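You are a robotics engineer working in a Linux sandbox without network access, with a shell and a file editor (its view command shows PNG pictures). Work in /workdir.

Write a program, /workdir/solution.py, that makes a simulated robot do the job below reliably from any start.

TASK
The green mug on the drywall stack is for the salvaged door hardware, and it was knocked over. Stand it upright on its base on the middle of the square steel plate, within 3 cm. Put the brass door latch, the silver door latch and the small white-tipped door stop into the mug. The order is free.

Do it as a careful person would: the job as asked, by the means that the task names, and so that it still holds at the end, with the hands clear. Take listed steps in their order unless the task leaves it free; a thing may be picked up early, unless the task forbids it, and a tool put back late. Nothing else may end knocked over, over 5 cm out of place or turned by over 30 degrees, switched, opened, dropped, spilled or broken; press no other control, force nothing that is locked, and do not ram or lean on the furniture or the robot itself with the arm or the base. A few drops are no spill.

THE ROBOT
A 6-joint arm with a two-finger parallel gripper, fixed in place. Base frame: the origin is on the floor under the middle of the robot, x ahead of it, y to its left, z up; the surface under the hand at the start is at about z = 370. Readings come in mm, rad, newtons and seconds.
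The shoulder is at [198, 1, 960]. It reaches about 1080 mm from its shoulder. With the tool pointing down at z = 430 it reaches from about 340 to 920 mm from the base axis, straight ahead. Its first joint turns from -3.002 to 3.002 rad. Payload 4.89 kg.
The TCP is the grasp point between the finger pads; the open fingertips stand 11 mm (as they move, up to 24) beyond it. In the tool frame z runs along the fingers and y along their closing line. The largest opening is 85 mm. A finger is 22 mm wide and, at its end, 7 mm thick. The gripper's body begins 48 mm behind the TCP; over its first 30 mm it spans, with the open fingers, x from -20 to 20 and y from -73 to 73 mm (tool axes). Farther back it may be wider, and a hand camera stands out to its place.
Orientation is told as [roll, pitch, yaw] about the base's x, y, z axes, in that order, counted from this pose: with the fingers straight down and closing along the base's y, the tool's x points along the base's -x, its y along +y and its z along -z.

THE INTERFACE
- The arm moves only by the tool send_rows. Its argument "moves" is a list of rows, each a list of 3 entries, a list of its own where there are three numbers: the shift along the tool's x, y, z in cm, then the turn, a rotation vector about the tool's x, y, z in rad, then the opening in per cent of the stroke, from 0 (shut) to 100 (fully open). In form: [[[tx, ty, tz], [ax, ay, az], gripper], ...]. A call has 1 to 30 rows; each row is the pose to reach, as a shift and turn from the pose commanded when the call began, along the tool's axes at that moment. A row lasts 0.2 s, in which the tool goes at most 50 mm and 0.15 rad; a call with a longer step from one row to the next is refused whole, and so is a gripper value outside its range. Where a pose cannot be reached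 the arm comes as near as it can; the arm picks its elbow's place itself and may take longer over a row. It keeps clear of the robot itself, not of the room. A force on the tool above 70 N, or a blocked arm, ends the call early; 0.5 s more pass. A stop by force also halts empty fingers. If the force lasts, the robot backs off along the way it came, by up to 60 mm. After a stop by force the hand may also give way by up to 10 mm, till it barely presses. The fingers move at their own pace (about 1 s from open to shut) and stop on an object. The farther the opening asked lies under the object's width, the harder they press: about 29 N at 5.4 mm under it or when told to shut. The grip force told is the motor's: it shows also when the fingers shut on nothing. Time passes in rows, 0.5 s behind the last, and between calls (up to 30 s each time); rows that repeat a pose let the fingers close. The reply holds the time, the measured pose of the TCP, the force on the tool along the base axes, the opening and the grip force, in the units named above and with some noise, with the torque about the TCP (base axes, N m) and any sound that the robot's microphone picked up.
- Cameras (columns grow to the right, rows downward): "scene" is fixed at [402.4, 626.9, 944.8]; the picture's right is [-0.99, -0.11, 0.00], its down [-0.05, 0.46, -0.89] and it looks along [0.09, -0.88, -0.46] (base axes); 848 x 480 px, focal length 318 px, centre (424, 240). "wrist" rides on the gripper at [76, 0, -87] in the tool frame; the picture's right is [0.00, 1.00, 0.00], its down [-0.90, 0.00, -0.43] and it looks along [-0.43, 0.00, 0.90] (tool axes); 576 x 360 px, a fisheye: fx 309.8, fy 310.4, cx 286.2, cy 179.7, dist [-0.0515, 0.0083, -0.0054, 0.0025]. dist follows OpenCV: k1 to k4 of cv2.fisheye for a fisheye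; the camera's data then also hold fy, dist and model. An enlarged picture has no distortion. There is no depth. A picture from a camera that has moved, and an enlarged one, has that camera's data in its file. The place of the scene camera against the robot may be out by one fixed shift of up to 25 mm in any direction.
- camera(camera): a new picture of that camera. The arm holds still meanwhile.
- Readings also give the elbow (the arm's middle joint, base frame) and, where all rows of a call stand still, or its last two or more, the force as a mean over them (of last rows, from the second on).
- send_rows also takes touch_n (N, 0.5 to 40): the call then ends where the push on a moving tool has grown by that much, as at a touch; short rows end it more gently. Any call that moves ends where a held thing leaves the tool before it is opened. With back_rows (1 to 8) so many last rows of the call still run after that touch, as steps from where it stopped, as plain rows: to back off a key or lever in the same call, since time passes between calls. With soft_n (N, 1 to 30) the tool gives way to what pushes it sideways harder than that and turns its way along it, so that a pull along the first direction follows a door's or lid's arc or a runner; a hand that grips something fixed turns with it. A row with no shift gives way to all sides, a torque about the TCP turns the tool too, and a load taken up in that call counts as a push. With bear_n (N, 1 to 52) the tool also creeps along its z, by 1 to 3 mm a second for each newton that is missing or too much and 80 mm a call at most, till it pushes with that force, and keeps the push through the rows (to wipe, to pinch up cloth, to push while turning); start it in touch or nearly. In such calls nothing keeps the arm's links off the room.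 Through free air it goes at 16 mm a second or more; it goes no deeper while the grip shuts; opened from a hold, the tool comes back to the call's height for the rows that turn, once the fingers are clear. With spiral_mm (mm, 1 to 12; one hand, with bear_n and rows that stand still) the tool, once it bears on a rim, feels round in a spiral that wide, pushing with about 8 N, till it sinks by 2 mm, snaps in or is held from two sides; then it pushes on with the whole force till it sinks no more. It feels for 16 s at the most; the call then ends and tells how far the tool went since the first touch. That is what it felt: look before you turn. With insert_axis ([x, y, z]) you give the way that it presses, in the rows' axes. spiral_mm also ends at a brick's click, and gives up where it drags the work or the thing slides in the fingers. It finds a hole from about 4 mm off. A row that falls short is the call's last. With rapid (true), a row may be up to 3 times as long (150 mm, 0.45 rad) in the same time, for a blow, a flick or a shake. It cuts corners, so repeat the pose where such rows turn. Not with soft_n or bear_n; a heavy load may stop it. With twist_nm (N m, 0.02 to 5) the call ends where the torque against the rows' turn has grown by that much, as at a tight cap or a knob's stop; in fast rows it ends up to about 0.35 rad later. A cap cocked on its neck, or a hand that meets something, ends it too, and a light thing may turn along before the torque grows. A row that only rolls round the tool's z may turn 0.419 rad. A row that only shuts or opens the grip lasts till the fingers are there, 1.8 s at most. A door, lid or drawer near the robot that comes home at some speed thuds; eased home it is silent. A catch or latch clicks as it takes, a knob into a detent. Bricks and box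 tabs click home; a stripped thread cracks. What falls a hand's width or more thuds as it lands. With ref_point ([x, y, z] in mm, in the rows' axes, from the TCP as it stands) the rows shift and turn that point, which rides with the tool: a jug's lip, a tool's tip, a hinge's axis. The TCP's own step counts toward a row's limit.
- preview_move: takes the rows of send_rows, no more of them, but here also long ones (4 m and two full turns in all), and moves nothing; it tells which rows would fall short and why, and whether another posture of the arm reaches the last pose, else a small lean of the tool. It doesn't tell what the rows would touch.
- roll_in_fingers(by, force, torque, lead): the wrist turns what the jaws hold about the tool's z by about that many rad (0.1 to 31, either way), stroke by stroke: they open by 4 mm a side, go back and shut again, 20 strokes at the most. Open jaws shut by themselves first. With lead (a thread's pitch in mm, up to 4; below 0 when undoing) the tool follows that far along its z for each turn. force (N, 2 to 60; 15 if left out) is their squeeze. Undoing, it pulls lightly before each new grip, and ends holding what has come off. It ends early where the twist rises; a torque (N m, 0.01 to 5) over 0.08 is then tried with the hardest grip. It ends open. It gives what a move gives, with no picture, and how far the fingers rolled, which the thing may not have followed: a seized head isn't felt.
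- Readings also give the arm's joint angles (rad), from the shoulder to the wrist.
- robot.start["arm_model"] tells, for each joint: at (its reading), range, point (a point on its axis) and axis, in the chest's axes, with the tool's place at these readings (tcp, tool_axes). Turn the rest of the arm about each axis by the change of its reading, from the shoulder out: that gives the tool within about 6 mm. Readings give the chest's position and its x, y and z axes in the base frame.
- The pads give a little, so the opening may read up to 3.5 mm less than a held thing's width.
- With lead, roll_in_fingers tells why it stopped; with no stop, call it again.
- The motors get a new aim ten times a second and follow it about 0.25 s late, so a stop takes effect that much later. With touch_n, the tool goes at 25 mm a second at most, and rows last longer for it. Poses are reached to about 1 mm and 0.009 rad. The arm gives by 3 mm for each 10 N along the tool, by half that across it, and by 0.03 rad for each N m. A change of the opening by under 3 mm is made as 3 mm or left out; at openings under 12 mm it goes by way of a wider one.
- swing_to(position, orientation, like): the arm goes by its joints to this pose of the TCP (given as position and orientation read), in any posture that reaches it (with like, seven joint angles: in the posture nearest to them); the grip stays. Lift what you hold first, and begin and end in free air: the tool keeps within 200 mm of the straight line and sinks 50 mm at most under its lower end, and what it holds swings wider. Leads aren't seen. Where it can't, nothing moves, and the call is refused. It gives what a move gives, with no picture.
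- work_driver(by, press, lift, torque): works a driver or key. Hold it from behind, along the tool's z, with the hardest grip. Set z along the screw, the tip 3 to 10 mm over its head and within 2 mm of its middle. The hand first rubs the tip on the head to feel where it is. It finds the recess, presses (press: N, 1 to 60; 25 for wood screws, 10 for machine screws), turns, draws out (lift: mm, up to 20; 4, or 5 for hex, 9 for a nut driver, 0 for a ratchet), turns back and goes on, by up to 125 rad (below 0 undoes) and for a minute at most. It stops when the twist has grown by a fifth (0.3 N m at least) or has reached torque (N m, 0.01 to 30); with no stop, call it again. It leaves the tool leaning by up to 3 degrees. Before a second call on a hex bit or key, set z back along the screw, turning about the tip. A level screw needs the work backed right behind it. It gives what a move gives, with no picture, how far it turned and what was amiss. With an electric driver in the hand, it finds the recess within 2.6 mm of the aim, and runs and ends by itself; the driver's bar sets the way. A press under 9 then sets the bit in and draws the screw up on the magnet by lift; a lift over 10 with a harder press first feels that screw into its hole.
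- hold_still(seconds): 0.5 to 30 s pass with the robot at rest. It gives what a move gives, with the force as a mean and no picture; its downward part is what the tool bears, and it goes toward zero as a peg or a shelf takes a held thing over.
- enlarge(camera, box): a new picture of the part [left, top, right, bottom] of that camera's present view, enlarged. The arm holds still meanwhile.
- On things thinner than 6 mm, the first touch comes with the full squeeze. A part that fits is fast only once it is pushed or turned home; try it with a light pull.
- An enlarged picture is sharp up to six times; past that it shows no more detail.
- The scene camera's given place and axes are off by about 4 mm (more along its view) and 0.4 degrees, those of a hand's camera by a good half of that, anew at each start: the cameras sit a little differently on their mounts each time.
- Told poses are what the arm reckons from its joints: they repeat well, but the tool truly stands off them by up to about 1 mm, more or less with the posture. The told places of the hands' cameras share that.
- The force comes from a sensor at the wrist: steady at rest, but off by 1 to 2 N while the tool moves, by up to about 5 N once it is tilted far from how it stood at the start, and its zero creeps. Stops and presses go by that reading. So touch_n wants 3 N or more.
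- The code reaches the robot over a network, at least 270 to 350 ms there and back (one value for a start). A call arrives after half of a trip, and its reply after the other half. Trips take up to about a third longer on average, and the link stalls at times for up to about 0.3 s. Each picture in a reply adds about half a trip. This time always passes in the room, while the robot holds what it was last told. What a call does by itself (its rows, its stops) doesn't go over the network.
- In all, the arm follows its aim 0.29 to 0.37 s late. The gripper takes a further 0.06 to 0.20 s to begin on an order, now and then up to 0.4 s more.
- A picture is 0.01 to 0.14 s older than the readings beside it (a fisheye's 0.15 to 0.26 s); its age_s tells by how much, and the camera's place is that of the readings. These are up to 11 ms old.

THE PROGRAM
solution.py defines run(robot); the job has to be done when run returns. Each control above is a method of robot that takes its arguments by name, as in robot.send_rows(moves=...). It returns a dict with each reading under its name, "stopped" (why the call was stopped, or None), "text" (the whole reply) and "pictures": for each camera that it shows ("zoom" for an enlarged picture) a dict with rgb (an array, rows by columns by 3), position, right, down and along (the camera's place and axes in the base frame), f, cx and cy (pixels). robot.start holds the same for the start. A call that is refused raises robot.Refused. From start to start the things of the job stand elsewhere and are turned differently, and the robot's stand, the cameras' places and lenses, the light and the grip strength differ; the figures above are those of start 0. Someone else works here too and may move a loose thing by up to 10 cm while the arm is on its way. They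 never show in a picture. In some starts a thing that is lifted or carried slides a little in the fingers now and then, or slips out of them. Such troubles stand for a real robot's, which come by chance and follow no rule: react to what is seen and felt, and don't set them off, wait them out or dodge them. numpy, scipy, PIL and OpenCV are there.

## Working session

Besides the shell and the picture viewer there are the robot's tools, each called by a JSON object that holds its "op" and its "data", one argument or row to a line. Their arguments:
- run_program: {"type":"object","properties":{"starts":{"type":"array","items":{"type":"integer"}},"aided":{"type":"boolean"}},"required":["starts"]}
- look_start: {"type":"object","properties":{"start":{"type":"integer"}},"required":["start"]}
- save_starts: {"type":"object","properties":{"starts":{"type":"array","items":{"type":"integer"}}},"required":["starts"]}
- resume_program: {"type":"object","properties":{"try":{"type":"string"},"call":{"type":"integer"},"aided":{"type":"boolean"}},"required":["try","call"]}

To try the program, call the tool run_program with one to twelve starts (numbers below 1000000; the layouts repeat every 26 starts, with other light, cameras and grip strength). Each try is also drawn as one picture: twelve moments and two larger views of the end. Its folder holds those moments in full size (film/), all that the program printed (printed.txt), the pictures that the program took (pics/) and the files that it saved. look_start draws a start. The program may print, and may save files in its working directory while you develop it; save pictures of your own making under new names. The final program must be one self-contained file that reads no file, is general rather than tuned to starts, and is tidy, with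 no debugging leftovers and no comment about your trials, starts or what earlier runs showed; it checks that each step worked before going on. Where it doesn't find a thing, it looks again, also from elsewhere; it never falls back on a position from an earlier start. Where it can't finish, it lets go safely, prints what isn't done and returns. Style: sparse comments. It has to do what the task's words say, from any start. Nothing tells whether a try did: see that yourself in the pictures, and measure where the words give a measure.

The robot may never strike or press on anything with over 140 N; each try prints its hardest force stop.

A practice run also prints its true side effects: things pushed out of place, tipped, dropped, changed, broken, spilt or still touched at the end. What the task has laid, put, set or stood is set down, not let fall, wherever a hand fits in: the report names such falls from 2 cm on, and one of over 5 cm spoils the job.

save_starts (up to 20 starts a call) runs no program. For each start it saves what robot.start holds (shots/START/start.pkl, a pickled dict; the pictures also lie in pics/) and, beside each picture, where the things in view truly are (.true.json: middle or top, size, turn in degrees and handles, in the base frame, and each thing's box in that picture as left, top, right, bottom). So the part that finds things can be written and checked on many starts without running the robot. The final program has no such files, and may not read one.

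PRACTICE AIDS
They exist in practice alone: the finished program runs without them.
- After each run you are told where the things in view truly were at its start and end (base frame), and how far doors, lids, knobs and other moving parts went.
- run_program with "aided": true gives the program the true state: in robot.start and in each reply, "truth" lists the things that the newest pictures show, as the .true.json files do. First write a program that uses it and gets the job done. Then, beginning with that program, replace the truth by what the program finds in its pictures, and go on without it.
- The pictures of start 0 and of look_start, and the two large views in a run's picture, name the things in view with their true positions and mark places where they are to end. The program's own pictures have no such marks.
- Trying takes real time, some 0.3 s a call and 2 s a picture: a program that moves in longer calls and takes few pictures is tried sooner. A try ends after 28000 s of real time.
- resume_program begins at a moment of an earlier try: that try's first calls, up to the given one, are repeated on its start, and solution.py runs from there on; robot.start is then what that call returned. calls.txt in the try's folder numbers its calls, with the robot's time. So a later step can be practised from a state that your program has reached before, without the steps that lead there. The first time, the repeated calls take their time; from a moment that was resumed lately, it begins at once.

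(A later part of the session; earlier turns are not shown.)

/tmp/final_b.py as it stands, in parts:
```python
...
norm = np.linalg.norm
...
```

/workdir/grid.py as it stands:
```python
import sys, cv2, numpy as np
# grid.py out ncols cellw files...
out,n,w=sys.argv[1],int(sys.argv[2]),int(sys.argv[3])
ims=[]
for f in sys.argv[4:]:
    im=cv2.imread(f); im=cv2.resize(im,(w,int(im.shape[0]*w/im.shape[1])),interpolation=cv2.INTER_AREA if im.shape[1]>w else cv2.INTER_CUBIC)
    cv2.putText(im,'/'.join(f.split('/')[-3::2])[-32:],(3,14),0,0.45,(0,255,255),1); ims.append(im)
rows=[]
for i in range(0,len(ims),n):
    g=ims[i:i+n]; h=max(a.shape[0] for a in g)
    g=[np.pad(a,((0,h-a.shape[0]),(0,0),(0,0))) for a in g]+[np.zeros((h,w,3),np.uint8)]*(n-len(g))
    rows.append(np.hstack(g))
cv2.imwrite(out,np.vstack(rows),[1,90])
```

{"op": "run_program", "data": {
  "starts": [134,135,136,137,138,139,140,141,142,143,144,145]
}}

```text
start 134: the program ran to its end; ended at 915 s after 464 calls; force stops 0; side effects: none; picture: runs/031_start134/film.png
truly, at the start (base frame, mm): mug middle [748.0, -407.0, 401.0], turned 88.0 degrees; square steel cover middle [987.0, -152.0, 371.0], turned 38.0 degrees; door stop middle [541.0, -724.0, 397.0], turned -100.0 degrees; door latch middle [640.0, -155.0, 382.0], turned 160.0 degrees; door latch middle [471.0, -475.0, 382.0], turned -125.0 degrees
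truly, at the end (base frame, mm): mug middle [975.0, -139.0, 420.0], turned 129.0 degrees; square steel cover middle [987.0, -152.0, 371.0], turned 38.0 degrees; door stop middle [989.0, -132.0, 407.0], turned -167.0 degrees; door latch middle [974.0, -146.0, 436.0], turned -37.0 degrees; door latch middle [986.0, -160.0, 418.0], turned 84.0 degrees; drywall screw box middle [850.0, -445.0, 412.0], turned 90.0 degrees; drywall screw middle [1166.0, -337.0, 373.0], turned 34.0 degrees
truly, parts that move: carton flap turns from 88 (shut) to 0 (open) degrees: 0 at the start, 0 to 0 on the way, 0 at the end
Setback: the door stop slipped out of the fingers
Setback: the door stop slipped out of the fingers
Setback: can't get a useful hold on the door stop

start 135: the program ran to its end; ended at 1211 s after 632 calls; force stops 0; side effects: none; picture: runs/031_start135/film.png
truly, at the start (base frame, mm): mug middle [655.0, -389.0, 401.0], turned 43.0 degrees; square steel cover middle [688.0, -257.0, 371.0], turned -178.0 degrees; door stop middle [383.0, -447.0, 397.0], turned -25.0 degrees; door latch middle [827.0, 63.0, 382.0], turned 51.0 degrees; door latch middle [463.0, -400.0, 382.0], turned 104.0 degrees
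truly, at the end (base frame, mm): mug middle [700.0, -246.0, 420.0], turned 40.0 degrees; square steel cover middle [688.0, -257.0, 371.0], turned -178.0 degrees; door stop middle [696.0, -238.0, 407.0], turned -92.0 degrees; door latch middle [681.0, -249.0, 436.0], turned -39.0 degrees; door latch middle [683.0, -267.0, 418.0], turned 69.0 degrees; drywall screw box middle [700.0, -488.0, 412.0], turned 45.0 degrees
Setback: the door stop slipped out of the fingers
Setback: the door stop slipped out of the fingers
Setback: the door stop slipped out of the fingers
Setback: the door stop slipped out of the fingers
Setback: the door latch isn't where it was
Setback: the door latch slipped out of the fingers

start 136: the program ran to its end; ended at 400 s after 202 calls; force stops 0; side effects: none; picture: runs/031_start136/film.png
truly, at the start (base frame, mm): mug middle [629.0, -363.0, 401.0], turned 43.0 degrees; square steel cover middle [827.0, -337.0, 371.0], turned 175.0 degrees; door stop middle [392.0, -388.0, 397.0], turned 180.0 degrees; door latch middle [761.0, -65.0, 382.0], turned -34.0 degrees; door latch middle [511.0, -468.0, 382.0], turned -160.0 degrees
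truly, at the end (base frame, mm): mug middle [841.0, -329.0, 420.0], turned 30.0 degrees; square steel cover middle [827.0, -337.0, 371.0], turned 175.0 degrees; door stop middle [833.0, -320.0, 407.0], turned 132.0 degrees; door latch middle [822.0, -348.0, 418.0], turned 68.0 degrees; door latch middle [818.0, -329.0, 436.0], turned -41.0 degrees; drywall screw box middle [674.0, -462.0, 412.0], turned 45.0 degrees

start 137: the program ran to its end; ended at 520 s after 264 calls; force stops 0; side effects: none; picture: runs/031_start137/film.png
truly, at the start (base frame, mm): mug middle [678.0, 590.0, 401.0], turned 133.0 degrees; square steel cover middle [529.0, 829.0, 371.0], turned 113.0 degrees; door stop middle [841.0, 477.0, 397.0], turned -12.0 degrees; door latch middle [395.0, 356.0, 382.0], turned 113.0 degrees; door latch middle [544.0, 368.0, 382.0], turned -129.0 degrees
truly, at the end (base frame, mm): mug middle [518.0, 841.0, 420.0], turned 120.0 degrees; square steel cover middle [529.0, 829.0, 371.0], turned 113.0 degrees; door stop middle [514.0, 841.0, 407.0], turned 93.0 degrees; door latch middle [535.0, 822.0, 418.0], turned 139.0 degrees; door latch middle [517.0, 824.0, 437.0], turned 29.0 degrees; drywall screw middle [709.0, 869.0, 373.0], turned 79.0 degrees; drywall screw box middle [776.0, 635.0, 412.0], turned 135.0 degrees; carton flap middle [747.0, 1097.0, 583.0], turned to 0.0 degrees (shut 88.0, open 0.0)
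truly, parts that move: bit case lid turns from 0 (shut) to 120 (open) degrees: -0 at the start, -0 to -0 on the way, -0 at the end; carton flap turns from 88 (shut) to 0 (open) degrees: 0 at the start, 0 to 0 on the way, 0 at the end; carton side flap turns from 0 (shut) to 170 (open) degrees: 8 at the start, 8 to 8 on the way, 8 at the end
Setback: the door latch isn't where it was

start 138: the program ran to its end; ended at 698 s after 370 calls; force stops 0; side effects: none; picture: runs/031_start138/film.png
truly, at the start (base frame, mm): mug middle [748.0, -182.0, 401.0], turned 88.0 degrees; square steel cover middle [1013.0, 1.0, 371.0], turned 87.0 degrees; door stop middle [684.0, -478.0, 397.0], turned -60.0 degrees; door latch middle [463.0, 251.0, 382.0], turned -67.0 degrees; door latch middle [441.0, -405.0, 382.0], turned -109.0 degrees
truly, at the end (base frame, mm): mug middle [1005.0, 12.0, 420.0], turned 127.0 degrees; square steel cover middle [1013.0, 1.0, 371.0], turned 87.0 degrees; door stop middle [1017.0, 17.0, 407.0], turned -112.0 degrees; door latch middle [1021.0, -6.0, 418.0], turned 166.0 degrees; door latch middle [1004.0, 3.0, 435.0], turned -14.0 degrees; drywall screw middle [1166.0, 63.0, 373.0], turned 34.0 degrees; drywall screw box middle [850.0, -220.0, 412.0], turned 90.0 degrees; carton flap middle [1354.0, 198.0, 583.0], turned to 0.0 degrees (shut 88.0, open 0.0)
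truly, parts that move: bit case lid turns from 0 (shut) to 120 (open) degrees: -0 at the start, -0 to -0 on the way, -0 at the end; carton flap turns from 88 (shut) to 0 (open) degrees: 0 at the start, 0 to 0 on the way, 0 at the end
Setback: the door stop slipped out of the fingers
Setback: the door latch isn't where it was

start 139: the program ran to its end; ended at 623 s after 329 calls; force stops 0; side effects: none; picture: runs/031_start139/film.png
truly, at the start (base frame, mm): mug middle [789.0, -594.0, 401.0], turned 43.0 degrees; square steel cover middle [870.0, -462.0, 371.0], turned 17.0 degrees; door stop middle [621.0, -608.0, 397.0], turned 160.0 degrees; door latch middle [818.0, -268.0, 382.0], turned -42.0 degrees; door latch middle [543.0, -619.0, 382.0], turned 131.0 degrees
truly, at the end (base frame, mm): mug middle [883.0, -451.0, 420.0], turned 40.0 degrees; square steel cover middle [870.0, -462.0, 371.0], turned 17.0 degrees; door stop middle [876.0, -444.0, 407.0], turned 93.0 degrees; door latch middle [866.0, -472.0, 418.0], turned 71.0 degrees; door latch middle [860.0, -454.0, 435.0], turned -50.0 degrees; drywall screw box middle [834.0, -693.0, 412.0], turned 45.0 degrees
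truly, parts that move: bit case lid turns from 0 (shut) to 120 (open) degrees: -0 at the start, -0 to -0 on the way, -0 at the end
Setback: the door stop slipped out of the fingers
Setback: something is in the way of the door latch

start 140: the program ran to its end; ended at 544 s after 269 calls; force stops 0; side effects: none; picture: runs/031_start140/film.png
truly, at the start (base frame, mm): mug middle [548.0, -582.0, 401.0], turned 43.0 degrees; square steel cover middle [735.0, -393.0, 371.0], turned -9.0 degrees; door stop middle [330.0, -569.0, 397.0], turned 69.0 degrees; door latch middle [537.0, -139.0, 382.0], turned 162.0 degrees; door latch middle [384.0, -732.0, 382.0], turned -151.0 degrees
truly, at the end (base frame, mm): mug middle [729.0, -376.0, 420.0], turned 109.0 degrees; square steel cover middle [735.0, -393.0, 371.0], turned -9.0 degrees; door stop middle [745.0, -375.0, 407.0], turned 8.0 degrees; door latch middle [733.0, -399.0, 418.0], turned 63.0 degrees; door latch middle [726.0, -382.0, 436.0], turned -58.0 degrees; drywall screw box middle [592.0, -680.0, 412.0], turned 45.0 degrees
truly, parts that move: bit case lid turns from 0 (shut) to 120 (open) degrees: -0 at the start, -0 to -0 on the way, -0 at the end
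Setback: the door latch isn't where it was

start 141: the program ran to its end; ended at 488 s after 236 calls; force stops 0; side effects: none; picture: runs/031_start141/film.png
truly, at the start (base frame, mm): mug middle [721.0, -455.0, 401.0], turned 43.0 degrees; square steel cover middle [894.0, -180.0, 371.0], turned 66.0 degrees; door stop middle [483.0, -565.0, 397.0], turned 169.0 degrees; door latch middle [699.0, -37.0, 382.0], turned 135.0 degrees; door latch middle [333.0, -432.0, 382.0], turned -103.0 degrees
truly, at the end (base frame, mm): mug middle [902.0, -164.0, 420.0], turned 59.0 degrees; square steel cover middle [894.0, -180.0, 371.0], turned 66.0 degrees; door stop middle [895.0, -159.0, 407.0], turned 111.0 degrees; door latch middle [883.0, -174.0, 437.0], turned -18.0 degrees; door latch middle [894.0, -189.0, 418.0], turned 85.0 degrees; drywall screw box middle [766.0, -554.0, 412.0], turned 45.0 degrees
truly, parts that move: bit case lid turns from 0 (shut) to 120 (open) degrees: -0 at the start, -0 to -0 on the way, -0 at the end

start 142: the program ran to its end; ended at 778 s after 413 calls; force stops 0; side effects: none; picture: runs/031_start142/film.png
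truly, at the start (base frame, mm): mug middle [698.0, -150.0, 401.0], turned 88.0 degrees; square steel cover middle [967.0, 171.0, 371.0], turned 9.0 degrees; door stop middle [657.0, -300.0, 397.0], turned -80.0 degrees; door latch middle [347.0, 182.0, 382.0], turned -23.0 degrees; door latch middle [558.0, -300.0, 382.0], turned -147.0 degrees
truly, at the end (base frame, mm): mug middle [952.0, 181.0, 420.0], turned 149.0 degrees; square steel cover middle [967.0, 171.0, 371.0], turned 9.0 degrees; door stop middle [962.0, 191.0, 407.0], turned -142.0 degrees; door latch middle [971.0, 164.0, 418.0], turned 109.0 degrees; door latch middle [954.0, 174.0, 435.0], turned -20.0 degrees; drywall screw middle [1116.0, 213.0, 373.0], turned 34.0 degrees; drywall screw box middle [800.0, -188.0, 412.0], turned 90.0 degrees; carton flap middle [1304.0, 348.0, 583.0], turned to 0.0 degrees (shut 88.0, open 0.0)
truly, parts that move: bit case lid turns from 0 (shut) to 120 (open) degrees: -0 at the start, -0 to -0 on the way, -0 at the end; carton flap turns from 88 (shut) to 0 (open) degrees: 0 at the start, 0 to 0 on the way, 0 at the end
Setback: the door latch slipped out of the fingers
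Setback: the door latch isn't where it was
Setback: the door latch slipped out of the fingers

start 143: the program ran to its end; ended at 799 s after 423 calls; force stops 0; side effects: none; picture: runs/031_start143/film.png
truly, at the start (base frame, mm): mug middle [781.0, -412.0, 401.0], turned 88.0 degrees; square steel cover middle [900.0, -223.0, 371.0], turned -121.0 degrees; door stop middle [642.0, -605.0, 397.0], turned 26.0 degrees; door latch middle [690.0, -334.0, 382.0], turned 123.0 degrees; door latch middle [396.0, -666.0, 382.0], turned -126.0 degrees
truly, at the end (base frame, mm): mug middle [891.0, -207.0, 420.0], turned 119.0 degrees; square steel cover middle [900.0, -223.0, 371.0], turned -121.0 degrees; door stop middle [905.0, -203.0, 407.0], turned -76.0 degrees; door latch middle [891.0, -214.0, 436.0], turned -34.0 degrees; door latch middle [896.0, -232.0, 418.0], turned 69.0 degrees; drywall screw box middle [883.0, -450.0, 412.0], turned 90.0 degrees; drywall screw middle [1166.0, -237.0, 373.0], turned 34.0 degrees
Setback: the door stop slipped out of the fingers
Setback: missed the door latch
Setback: the door latch slipped out of the fingers

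start 144: the program ran to its end; ended at 461 s after 223 calls; force stops 0; side effects: none; picture: runs/031_start144/film.png
truly, at the start (base frame, mm): mug middle [715.0, -449.0, 401.0], turned 43.0 degrees; square steel cover middle [700.0, -344.0, 371.0], turned 42.0 degrees; door stop middle [636.0, -555.0, 397.0], turned 25.0 degrees; door latch middle [728.0, -192.0, 382.0], turned -107.0 degrees; door latch middle [477.0, -393.0, 382.0], turned 163.0 degrees
truly, at the end (base frame, mm): mug middle [714.0, -331.0, 420.0], turned 39.0 degrees; square steel cover middle [700.0, -344.0, 371.0], turned 42.0 degrees; door stop middle [708.0, -324.0, 407.0], turned -36.0 degrees; door latch middle [692.0, -333.0, 437.0], turned -40.0 degrees; door latch middle [697.0, -351.0, 418.0], turned 70.0 degrees; drywall screw box middle [759.0, -547.0, 412.0], turned 45.0 degrees
truly, parts that move: bit case lid turns from 0 (shut) to 120 (open) degrees: -0 at the start, -0 to -0 on the way, -0 at the end

start 145: the program ran to its end; ended at 802 s after 428 calls; force stops 0; side effects: none; picture: runs/031_start145/film.png
truly, at the start (base frame, mm): mug middle [386.0, 723.0, 401.0], turned 133.0 degrees; square steel cover middle [304.0, 861.0, 371.0], turned 172.0 degrees; door stop middle [710.0, 653.0, 397.0], turned 143.0 degrees; door latch middle [149.0, 768.0, 382.0], turned -101.0 degrees; door latch middle [324.0, 266.0, 382.0], turned 5.0 degrees
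truly, at the end (base frame, mm): mug middle [289.0, 874.0, 420.0], turned 133.0 degrees; square steel cover middle [304.0, 861.0, 371.0], turned 172.0 degrees; door stop middle [284.0, 862.0, 407.0], turned 123.0 degrees; door latch middle [296.0, 852.0, 437.0], turned 73.0 degrees; door latch middle [313.0, 860.0, 418.0], turned 172.0 degrees; drywall screw box middle [485.0, 768.0, 412.0], turned 135.0 degrees
truly, parts that move: bit case lid turns from 0 (shut) to 120 (open) degrees: -0 at the start, -0 to -0 on the way, -0 at the end
Setback: the door latch slipped out of the fingers
Setback: the door latch slipped out of the fingers
Setback: the door latch slipped out of the fingers
```

```bash
cd /workdir; F=""; for d in runs/031_*; do F="$F $d/pics/$(ls $d/pics | grep png | sort -n | tail -1)"; done; python3 grid.py pics/g.jpg 4 300 $F && echo ok; cmp solution.py /tmp/final_b.py && echo same
```

```text
ok
same
```

View /workdir/pics/g.jpg

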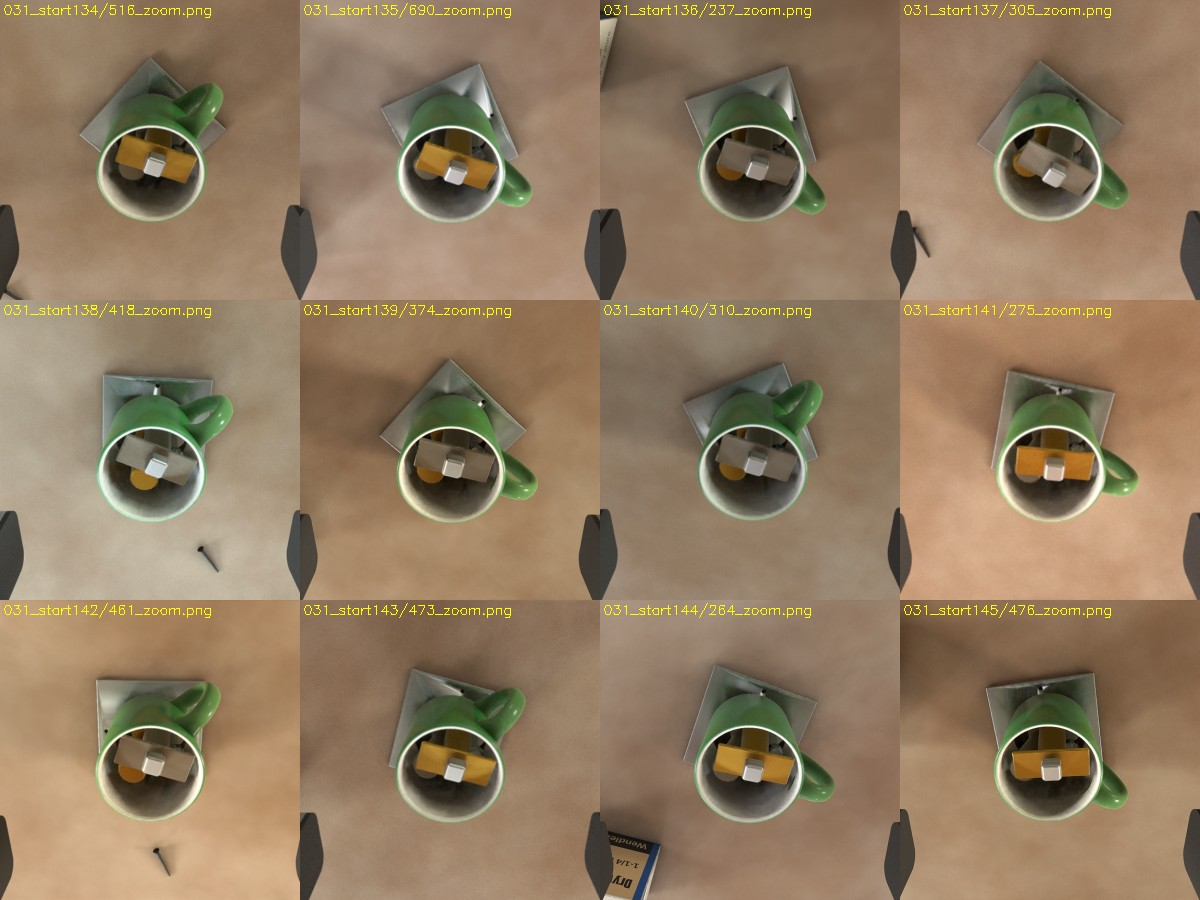

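View /workdir/runs/031_start134/film.png

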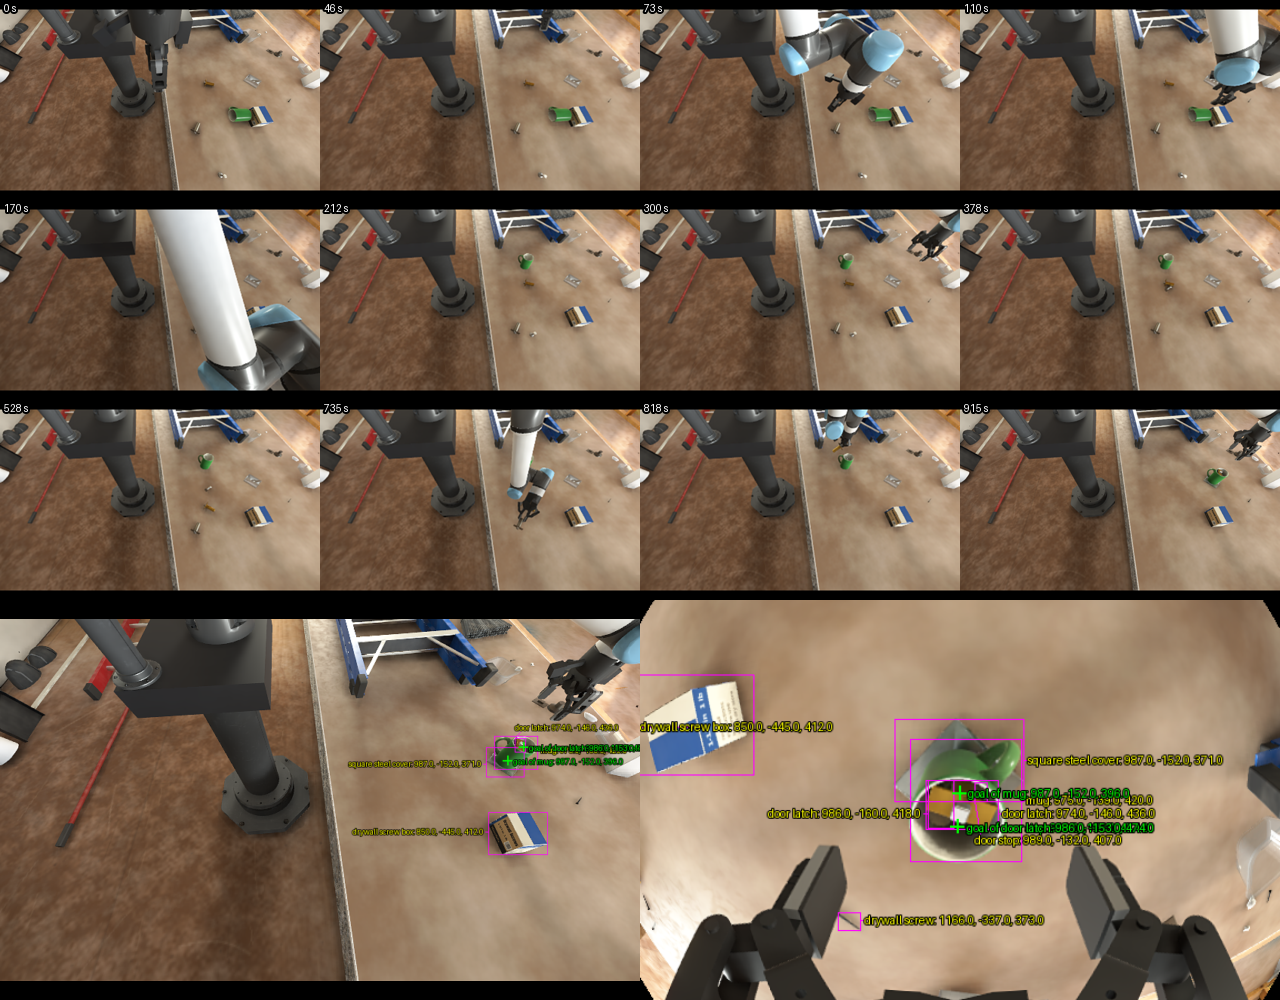

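{"op": "run_program", "data": {
  "starts": [146,147,148,149,150,151,152,153,154,155,156,157]
}}

```text
start 146: the program ran to its end; ended at 431 s after 206 calls; force stops 0; side effects: none; picture: runs/032_start146/film.png
truly, at the start (base frame, mm): mug middle [882.0, -62.0, 401.0], turned 88.0 degrees; square steel cover middle [907.0, 351.0, 371.0], turned -94.0 degrees; door stop middle [646.0, -368.0, 397.0], turned 179.0 degrees; door latch middle [505.0, 147.0, 382.0], turned 180.0 degrees; door latch middle [884.0, -426.0, 382.0], turned 155.0 degrees
truly, at the end (base frame, mm): mug middle [901.0, 368.0, 420.0], turned 110.0 degrees; square steel cover middle [907.0, 351.0, 371.0], turned -94.0 degrees; door stop middle [896.0, 368.0, 407.0], turned 145.0 degrees; door latch middle [911.0, 343.0, 418.0], turned 116.0 degrees; door latch middle [893.0, 349.0, 435.0], turned 5.0 degrees; drywall screw middle [1116.0, 113.0, 373.0], turned 34.0 degrees
truly, parts that move: bit case lid turns from 0 (shut) to 120 (open) degrees: -0 at the start, -0 to -0 on the way, -0 at the end; carton flap turns from 88 (shut) to 0 (open) degrees: 0 at the start, 0 to 0 on the way, 0 at the end

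start 147: the program ran to its end; ended at 521 s after 261 calls; force stops 0; side effects: none; picture: runs/032_start147/film.png
truly, at the start (base frame, mm): mug middle [573.0, -485.0, 401.0], turned 43.0 degrees; square steel cover middle [910.0, -267.0, 371.0], turned 157.0 degrees; door stop middle [404.0, -798.0, 397.0], turned 145.0 degrees; door latch middle [649.0, -184.0, 382.0], turned 134.0 degrees; door latch middle [176.0, -572.0, 382.0], turned -79.0 degrees
truly, at the end (base frame, mm): mug middle [919.0, -252.0, 420.0], turned 59.0 degrees; square steel cover middle [910.0, -267.0, 371.0], turned 157.0 degrees; door stop middle [916.0, -248.0, 407.0], turned 93.0 degrees; door latch middle [902.0, -259.0, 436.0], turned -37.0 degrees; door latch middle [909.0, -277.0, 418.0], turned 72.0 degrees
truly, parts that move: bit case lid turns from 0 (shut) to 120 (open) degrees: -0 at the start, -0 to -0 on the way, -0 at the end
Setback: the door latch isn't where it was

start 148: the program ran to its end; ended at 534 s after 267 calls; force stops 0; side effects: none; picture: runs/032_start148/film.png
truly, at the start (base frame, mm): mug middle [748.0, -360.0, 401.0], turned 88.0 degrees; square steel cover middle [975.0, -122.0, 371.0], turned 77.0 degrees; door stop middle [640.0, -655.0, 397.0], turned 4.0 degrees; door latch middle [519.0, -246.0, 382.0], turned 56.0 degrees; door latch middle [431.0, -662.0, 382.0], turned 142.0 degrees
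truly, at the end (base frame, mm): mug middle [962.0, -110.0, 420.0], turned 140.0 degrees; square steel cover middle [975.0, -122.0, 371.0], turned 77.0 degrees; door stop middle [975.0, -102.0, 407.0], turned 11.0 degrees; door latch middle [976.0, -132.0, 418.0], turned 88.0 degrees; door latch middle [966.0, -116.0, 436.0], turned -27.0 degrees; drywall screw middle [1166.0, -137.0, 373.0], turned 34.0 degrees; drywall screw box middle [850.0, -398.0, 412.0], turned 90.0 degrees
truly, parts that move: bit case lid turns from 0 (shut) to 120 (open) degrees: -0 at the start, -0 to -0 on the way, -0 at the end; carton flap turns from 88 (shut) to 0 (open) degrees: 0 at the start, 0 to 0 on the way, 0 at the end
Setback: the door latch isn't where it was

start 149: the program ran to its end; ended at 465 s after 225 calls; force stops 0; side effects: none; picture: runs/032_start149/film.png
truly, at the start (base frame, mm): mug middle [635.0, 138.0, 401.0], turned 88.0 degrees; square steel cover middle [899.0, 240.0, 371.0], turned 104.0 degrees; door stop middle [461.0, -115.0, 397.0], turned -150.0 degrees; door latch middle [532.0, 180.0, 382.0], turned -132.0 degrees; door latch middle [444.0, -21.0, 382.0], turned 28.0 degrees
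truly, at the end (base frame, mm): mug middle [893.0, 258.0, 420.0], turned 110.0 degrees; square steel cover middle [899.0, 240.0, 371.0], turned 104.0 degrees; door stop middle [885.0, 255.0, 407.0], turned -160.0 degrees; door latch middle [888.0, 236.0, 436.0], turned 19.0 degrees; door latch middle [906.0, 235.0, 418.0], turned 138.0 degrees; drywall screw box middle [737.0, 100.0, 412.0], turned 90.0 degrees; drywall screw middle [1216.0, 313.0, 373.0], turned 34.0 degrees
truly, parts that move: bit case lid turns from 0 (shut) to 120 (open) degrees: -0 at the start, -0 to -0 on the way, -0 at the end

start 150: the program ran to its end; ended at 499 s after 262 calls; force stops 0; side effects: none; picture: runs/032_start150/film.png
truly, at the start (base frame, mm): mug middle [559.0, -566.0, 401.0], turned 42.0 degrees; square steel cover middle [788.0, -380.0, 371.0], turned -40.0 degrees; door stop middle [433.0, -461.0, 397.0], turned 51.0 degrees; door latch middle [491.0, -332.0, 382.0], turned -149.0 degrees; door latch middle [436.0, -683.0, 382.0], turned 6.0 degrees
truly, at the end (base frame, mm): mug middle [772.0, -371.0, 420.0], turned 148.0 degrees; square steel cover middle [788.0, -380.0, 371.0], turned -40.0 degrees; door stop middle [795.0, -362.0, 407.0], turned 9.0 degrees; door latch middle [780.0, -372.0, 436.0], turned -38.0 degrees; door latch middle [784.0, -391.0, 418.0], turned 68.0 degrees; drywall screw box middle [605.0, -668.0, 412.0], turned 45.0 degrees
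truly, parts that move: bit case lid turns from 0 (shut) to 120 (open) degrees: -0 at the start, -0 to -0 on the way, -0 at the end
Setback: the door latch isn't where it was

start 151: the program ran to its end; ended at 662 s after 358 calls; force stops 0; side effects: none; picture: runs/032_start151/film.png
truly, at the start (base frame, mm): mug middle [544.0, -349.0, 401.0], turned 43.0 degrees; square steel cover middle [683.0, -283.0, 371.0], turned 89.0 degrees; door stop middle [512.0, -628.0, 397.0], turned 97.0 degrees; door latch middle [763.0, -137.0, 382.0], turned 50.0 degrees; door latch middle [267.0, -566.0, 382.0], turned -118.0 degrees
truly, at the end (base frame, mm): mug middle [692.0, -270.0, 420.0], turned 54.0 degrees; square steel cover middle [683.0, -283.0, 371.0], turned 89.0 degrees; door stop middle [689.0, -265.0, 407.0], turned 52.0 degrees; door latch middle [683.0, -291.0, 418.0], turned 79.0 degrees; door latch middle [673.0, -275.0, 435.0], turned -55.0 degrees; drywall screw box middle [589.0, -448.0, 412.0], turned 45.0 degrees
truly, parts that move: bit case lid turns from 0 (shut) to 120 (open) degrees: -0 at the start, -0 to -0 on the way, -0 at the end
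Setback: the door latch slipped out of the fingers
Setback: the door latch isn't where it was

start 152: the program ran to its end; ended at 873 s after 483 calls; force stops 0; side effects: none; picture: runs/032_start152/film.png
truly, at the start (base frame, mm): mug middle [748.0, -337.0, 401.0], turned 88.0 degrees; square steel cover middle [902.0, -131.0, 371.0], turned -46.0 degrees; door stop middle [751.0, -462.0, 397.0], turned 166.0 degrees; door latch middle [445.0, -87.0, 382.0], turned -51.0 degrees; door latch middle [469.0, -578.0, 382.0], turned 67.0 degrees
truly, at the end (base frame, mm): mug middle [890.0, -118.0, 420.0], turned 129.0 degrees; square steel cover middle [902.0, -131.0, 371.0], turned -46.0 degrees; door stop middle [905.0, -112.0, 407.0], turned 105.0 degrees; door latch middle [901.0, -140.0, 418.0], turned 82.0 degrees; door latch middle [891.0, -124.0, 436.0], turned -40.0 degrees; drywall screw box middle [850.0, -375.0, 412.0], turned 90.0 degrees; drywall screw middle [1166.0, -37.0, 373.0], turned 34.0 degrees
truly, parts that move: bit case lid turns from 0 (shut) to 120 (open) degrees: -0 at the start, -0 to -0 on the way, -0 at the end
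Setback: the door latch slipped out of the fingers
Setback: the door latch slipped out of the fingers
Setback: the door latch slipped out of the fingers
Setback: the door latch slipped out of the fingers

start 153: the program ran to its end; ended at 572 s after 289 calls; force stops 0; side effects: none; picture: runs/032_start153/film.png
truly, at the start (base frame, mm): mug middle [578.0, -381.0, 401.0], turned 44.0 degrees; square steel cover middle [631.0, -298.0, 371.0], turned -174.0 degrees; door stop middle [474.0, -620.0, 397.0], turned 6.0 degrees; door latch middle [676.0, -173.0, 382.0], turned -112.0 degrees; door latch middle [344.0, -502.0, 382.0], turned -49.0 degrees
truly, at the end (base frame, mm): mug middle [643.0, -288.0, 420.0], turned 39.0 degrees; square steel cover middle [631.0, -298.0, 371.0], turned -174.0 degrees; door stop middle [641.0, -283.0, 407.0], turned -53.0 degrees; door latch middle [624.0, -290.0, 436.0], turned -51.0 degrees; door latch middle [625.0, -308.0, 418.0], turned 58.0 degrees; drywall screw box middle [622.0, -481.0, 412.0], turned 45.0 degrees
truly, parts that move: bit case lid turns from 0 (shut) to 120 (open) degrees: -0 at the start, -0 to -0 on the way, -0 at the end
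Setback: something is in the way of the door latch

start 154: the program ran to its end; ended at 508 s after 262 calls; force stops 0; side effects: none; picture: runs/032_start154/film.png
truly, at the start (base frame, mm): mug middle [798.0, -50.0, 401.0], turned 88.0 degrees; square steel cover middle [990.0, 168.0, 371.0], turned 13.0 degrees; door stop middle [610.0, -198.0, 397.0], turned -9.0 degrees; door latch middle [532.0, 95.0, 382.0], turned -87.0 degrees; door latch middle [572.0, -110.0, 382.0], turned -2.0 degrees
truly, at the end (base frame, mm): mug middle [974.0, 178.0, 420.0], turned 150.0 degrees; square steel cover middle [990.0, 168.0, 371.0], turned 13.0 degrees; door stop middle [984.0, 188.0, 407.0], turned -51.0 degrees; door latch middle [992.0, 159.0, 418.0], turned 104.0 degrees; door latch middle [976.0, 170.0, 435.0], turned -1.0 degrees; drywall screw box middle [900.0, -88.0, 412.0], turned 90.0 degrees; drywall screw middle [1216.0, 313.0, 373.0], turned 34.0 degrees
truly, parts that move: bit case lid turns from 0 (shut) to 120 (open) degrees: -0 at the start, -0 to -0 on the way, -0 at the end
Setback: the door latch isn't where it was

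start 155: the program ran to its end; ended at 643 s after 328 calls; force stops 0; side effects: none; picture: runs/032_start155/film.png
truly, at the start (base frame, mm): mug middle [572.0, -377.0, 401.0], turned 43.0 degrees; square steel cover middle [688.0, -339.0, 371.0], turned 40.0 degrees; door stop middle [357.0, -342.0, 397.0], turned 175.0 degrees; door latch middle [581.0, -142.0, 382.0], turned 27.0 degrees; door latch middle [197.0, -525.0, 382.0], turned -146.0 degrees
truly, at the end (base frame, mm): mug middle [702.0, -328.0, 420.0], turned 39.0 degrees; square steel cover middle [688.0, -339.0, 371.0], turned 40.0 degrees; door stop middle [698.0, -322.0, 407.0], turned 131.0 degrees; door latch middle [685.0, -348.0, 418.0], turned 65.0 degrees; door latch middle [680.0, -330.0, 436.0], turned -60.0 degrees; drywall screw box middle [617.0, -476.0, 412.0], turned 45.0 degrees
Setback: the door stop slipped out of the fingers
Setback: the door latch slipped out of the fingers

start 156: the program ran to its end; ended at 1051 s after 556 calls; force stops 0; side effects: none; picture: runs/032_start156/film.png
truly, at the start (base frame, mm): mug middle [550.0, -355.0, 401.0], turned 43.0 degrees; square steel cover middle [732.0, -98.0, 371.0], turned -67.0 degrees; door stop middle [444.0, -560.0, 397.0], turned -167.0 degrees; door latch middle [633.0, -183.0, 382.0], turned -160.0 degrees; door latch middle [234.0, -571.0, 382.0], turned 104.0 degrees
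truly, at the end (base frame, mm): mug middle [740.0, -82.0, 420.0], turned 61.0 degrees; square steel cover middle [732.0, -98.0, 371.0], turned -67.0 degrees; door stop middle [732.0, -77.0, 407.0], turned -153.0 degrees; door latch middle [731.0, -108.0, 418.0], turned 84.0 degrees; door latch middle [720.0, -92.0, 435.0], turned -27.0 degrees; drywall screw box middle [595.0, -454.0, 412.0], turned 45.0 degrees
truly, parts that move: bit case lid turns from 0 (shut) to 120 (open) degrees: -0 at the start, -0 to -0 on the way, -0 at the end
Setback: the door stop slipped out of the fingers
Setback: the door stop slipped out of the fingers
Setback: the door stop slipped out of the fingers
Setback: the door latch isn't where it was
Setback: the door latch slipped out of the fingers

start 157: the program ran to its end; ended at 421 s after 211 calls; force stops 0; side effects: none; picture: runs/032_start157/film.png
truly, at the start (base frame, mm): mug middle [748.0, -249.0, 401.0], turned 88.0 degrees; square steel cover middle [1003.0, -108.0, 371.0], turned 85.0 degrees; door stop middle [627.0, -682.0, 397.0], turned 44.0 degrees; door latch middle [421.0, 15.0, 382.0], turned 107.0 degrees; door latch middle [647.0, -349.0, 382.0], turned -134.0 degrees
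truly, at the end (base frame, mm): mug middle [990.0, -96.0, 420.0], turned 139.0 degrees; square steel cover middle [1003.0, -108.0, 371.0], turned 86.0 degrees; door stop middle [1003.0, -87.0, 407.0], turned 113.0 degrees; door latch middle [1005.0, -116.0, 418.0], turned 90.0 degrees; door latch middle [992.0, -102.0, 436.0], turned -32.0 degrees; drywall screw box middle [850.0, -287.0, 412.0], turned 90.0 degrees; drywall screw middle [1166.0, -137.0, 373.0], turned 34.0 degrees; carton flap middle [1354.0, -2.0, 583.0], turned to 0.0 degrees (shut 88.0, open 0.0)
truly, parts that move: carton flap turns from 88 (shut) to 0 (open) degrees: 0 at the start, 0 to 0 on the way, 0 at the end; bit case lid turns from 0 (shut) to 120 (open) degrees: -0 at the start, -0 to -0 on the way, -0 at the end; carton side flap turns from 0 (shut) to 170 (open) degrees: 8 at the start, 8 to 8 on the way, 8 at the end
```

```bash
cd /workdir; cmp solution.py /tmp/final_b.py && cmp solution.py runs/032_start157/solution.py && echo "solution.py is the tested file"; cat runs/03[12]_*/printed.txt | sort | uniq -c; echo "tries with slips: $(grep -l slipped runs/03[12]_*/printed.txt | wc -l)"; F=""; for d in runs/032_*; do F="$F $d/pics/$(ls $d/pics | grep png | sort -n | tail -1)"; done; python3 grid.py pics/g.jpg 4 300 $F && echo ok
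python3 - <<'EOF'
import numpy as np
# reported end: mug middle x, y, turn; plate x, y
E=[(975,-139,129,987,-152),(700,-246,40,688,-257),(841,-329,30,827,-337),(518,841,120,529,829),(1005,12,127,1013,1),(883,-451,40,870,-462),
(729,-376,109,735,-393),(902,-164,59,894,-180),(952,181,149,967,171),(891,-207,119,900,-223),(714,-331,39,700,-344),(289,874,133,304,861),
(901,368,110,907,351),(919,-252,59,910,-267),(962,-110,140,975,-122),(893,258,110,899,240),(772,-371,148,788,-380),(692,-270,54,683,-283),
(890,-118,129,902,-131),(643,-288,39,631,-298),(974,178,150,990,168),(702,-328,39,688,-339),(740,-82,61,732,-98),(990,-96,139,1003,-108)]
E=np.array(E,float); d=E[:,:2]-E[:,3:]; a=np.radians(E[:,2])
print('middle incl. handle, max',np.linalg.norm(d,axis=1).max().round(1),'base axis, max',np.linalg.norm(d-19*np.c_[np.cos(a),np.sin(a)],axis=1).max().round(1))
EOF
```

```text
solution.py is the tested file
      1 Setback: can't get a useful hold on the door stop
      1 Setback: missed the door latch
      2 Setback: something is in the way of the door latch
     11 Setback: the door latch isn't where it was
     14 Setback: the door latch slipped out of the fingers
     13 Setback: the door stop slipped out of the fingers
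tries with slips: 11
ok
middle incl. handle, max 19.8 base axis, max 5.4
```

View /workdir/pics/g.jpg

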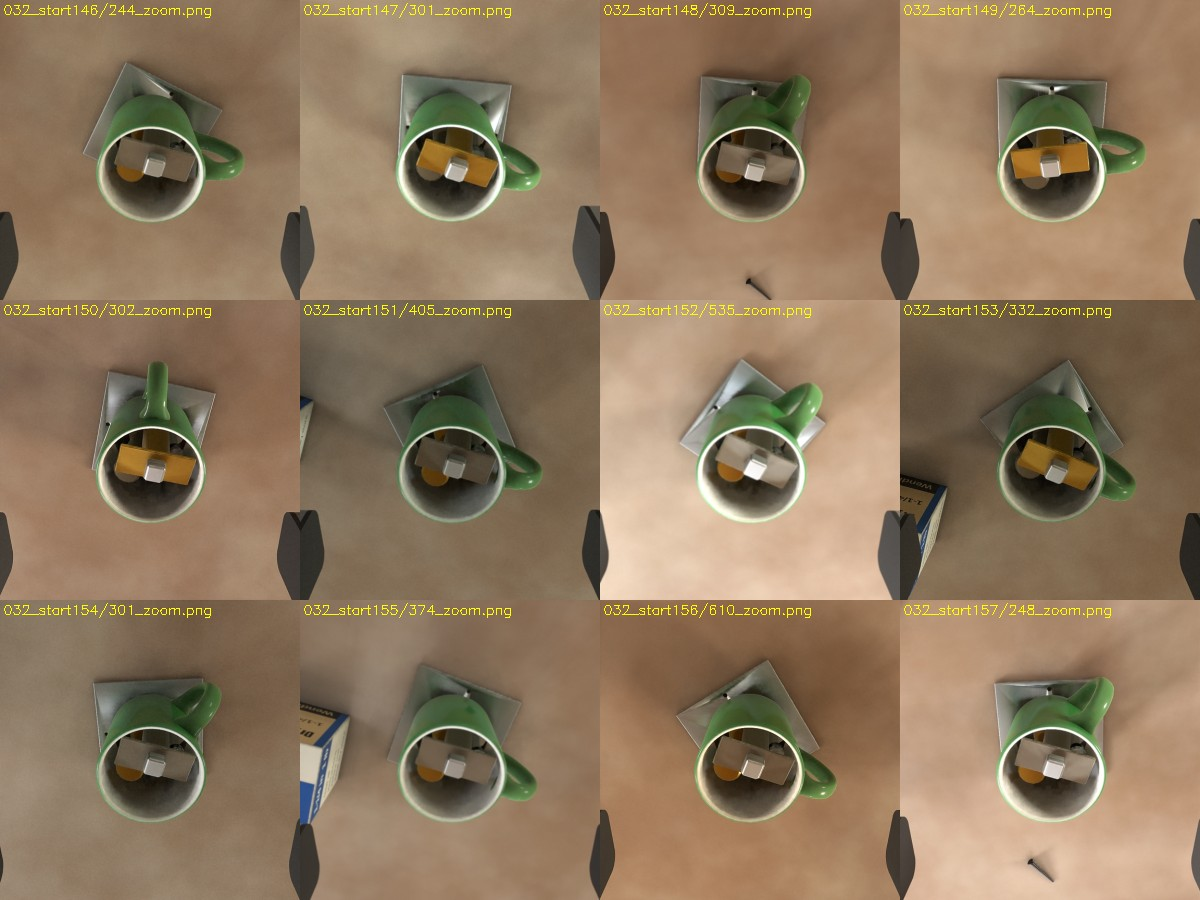

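```bash
cd /workdir && cmp solution.py /tmp/final_b.py && echo same && python3 -m py_compile solution.py && wc -l solution.py && grep -nE "open\(|imwrite|truth|pickle|np\.load|np\.save" solution.py | head
```

```text
same
1338 solution.py
```

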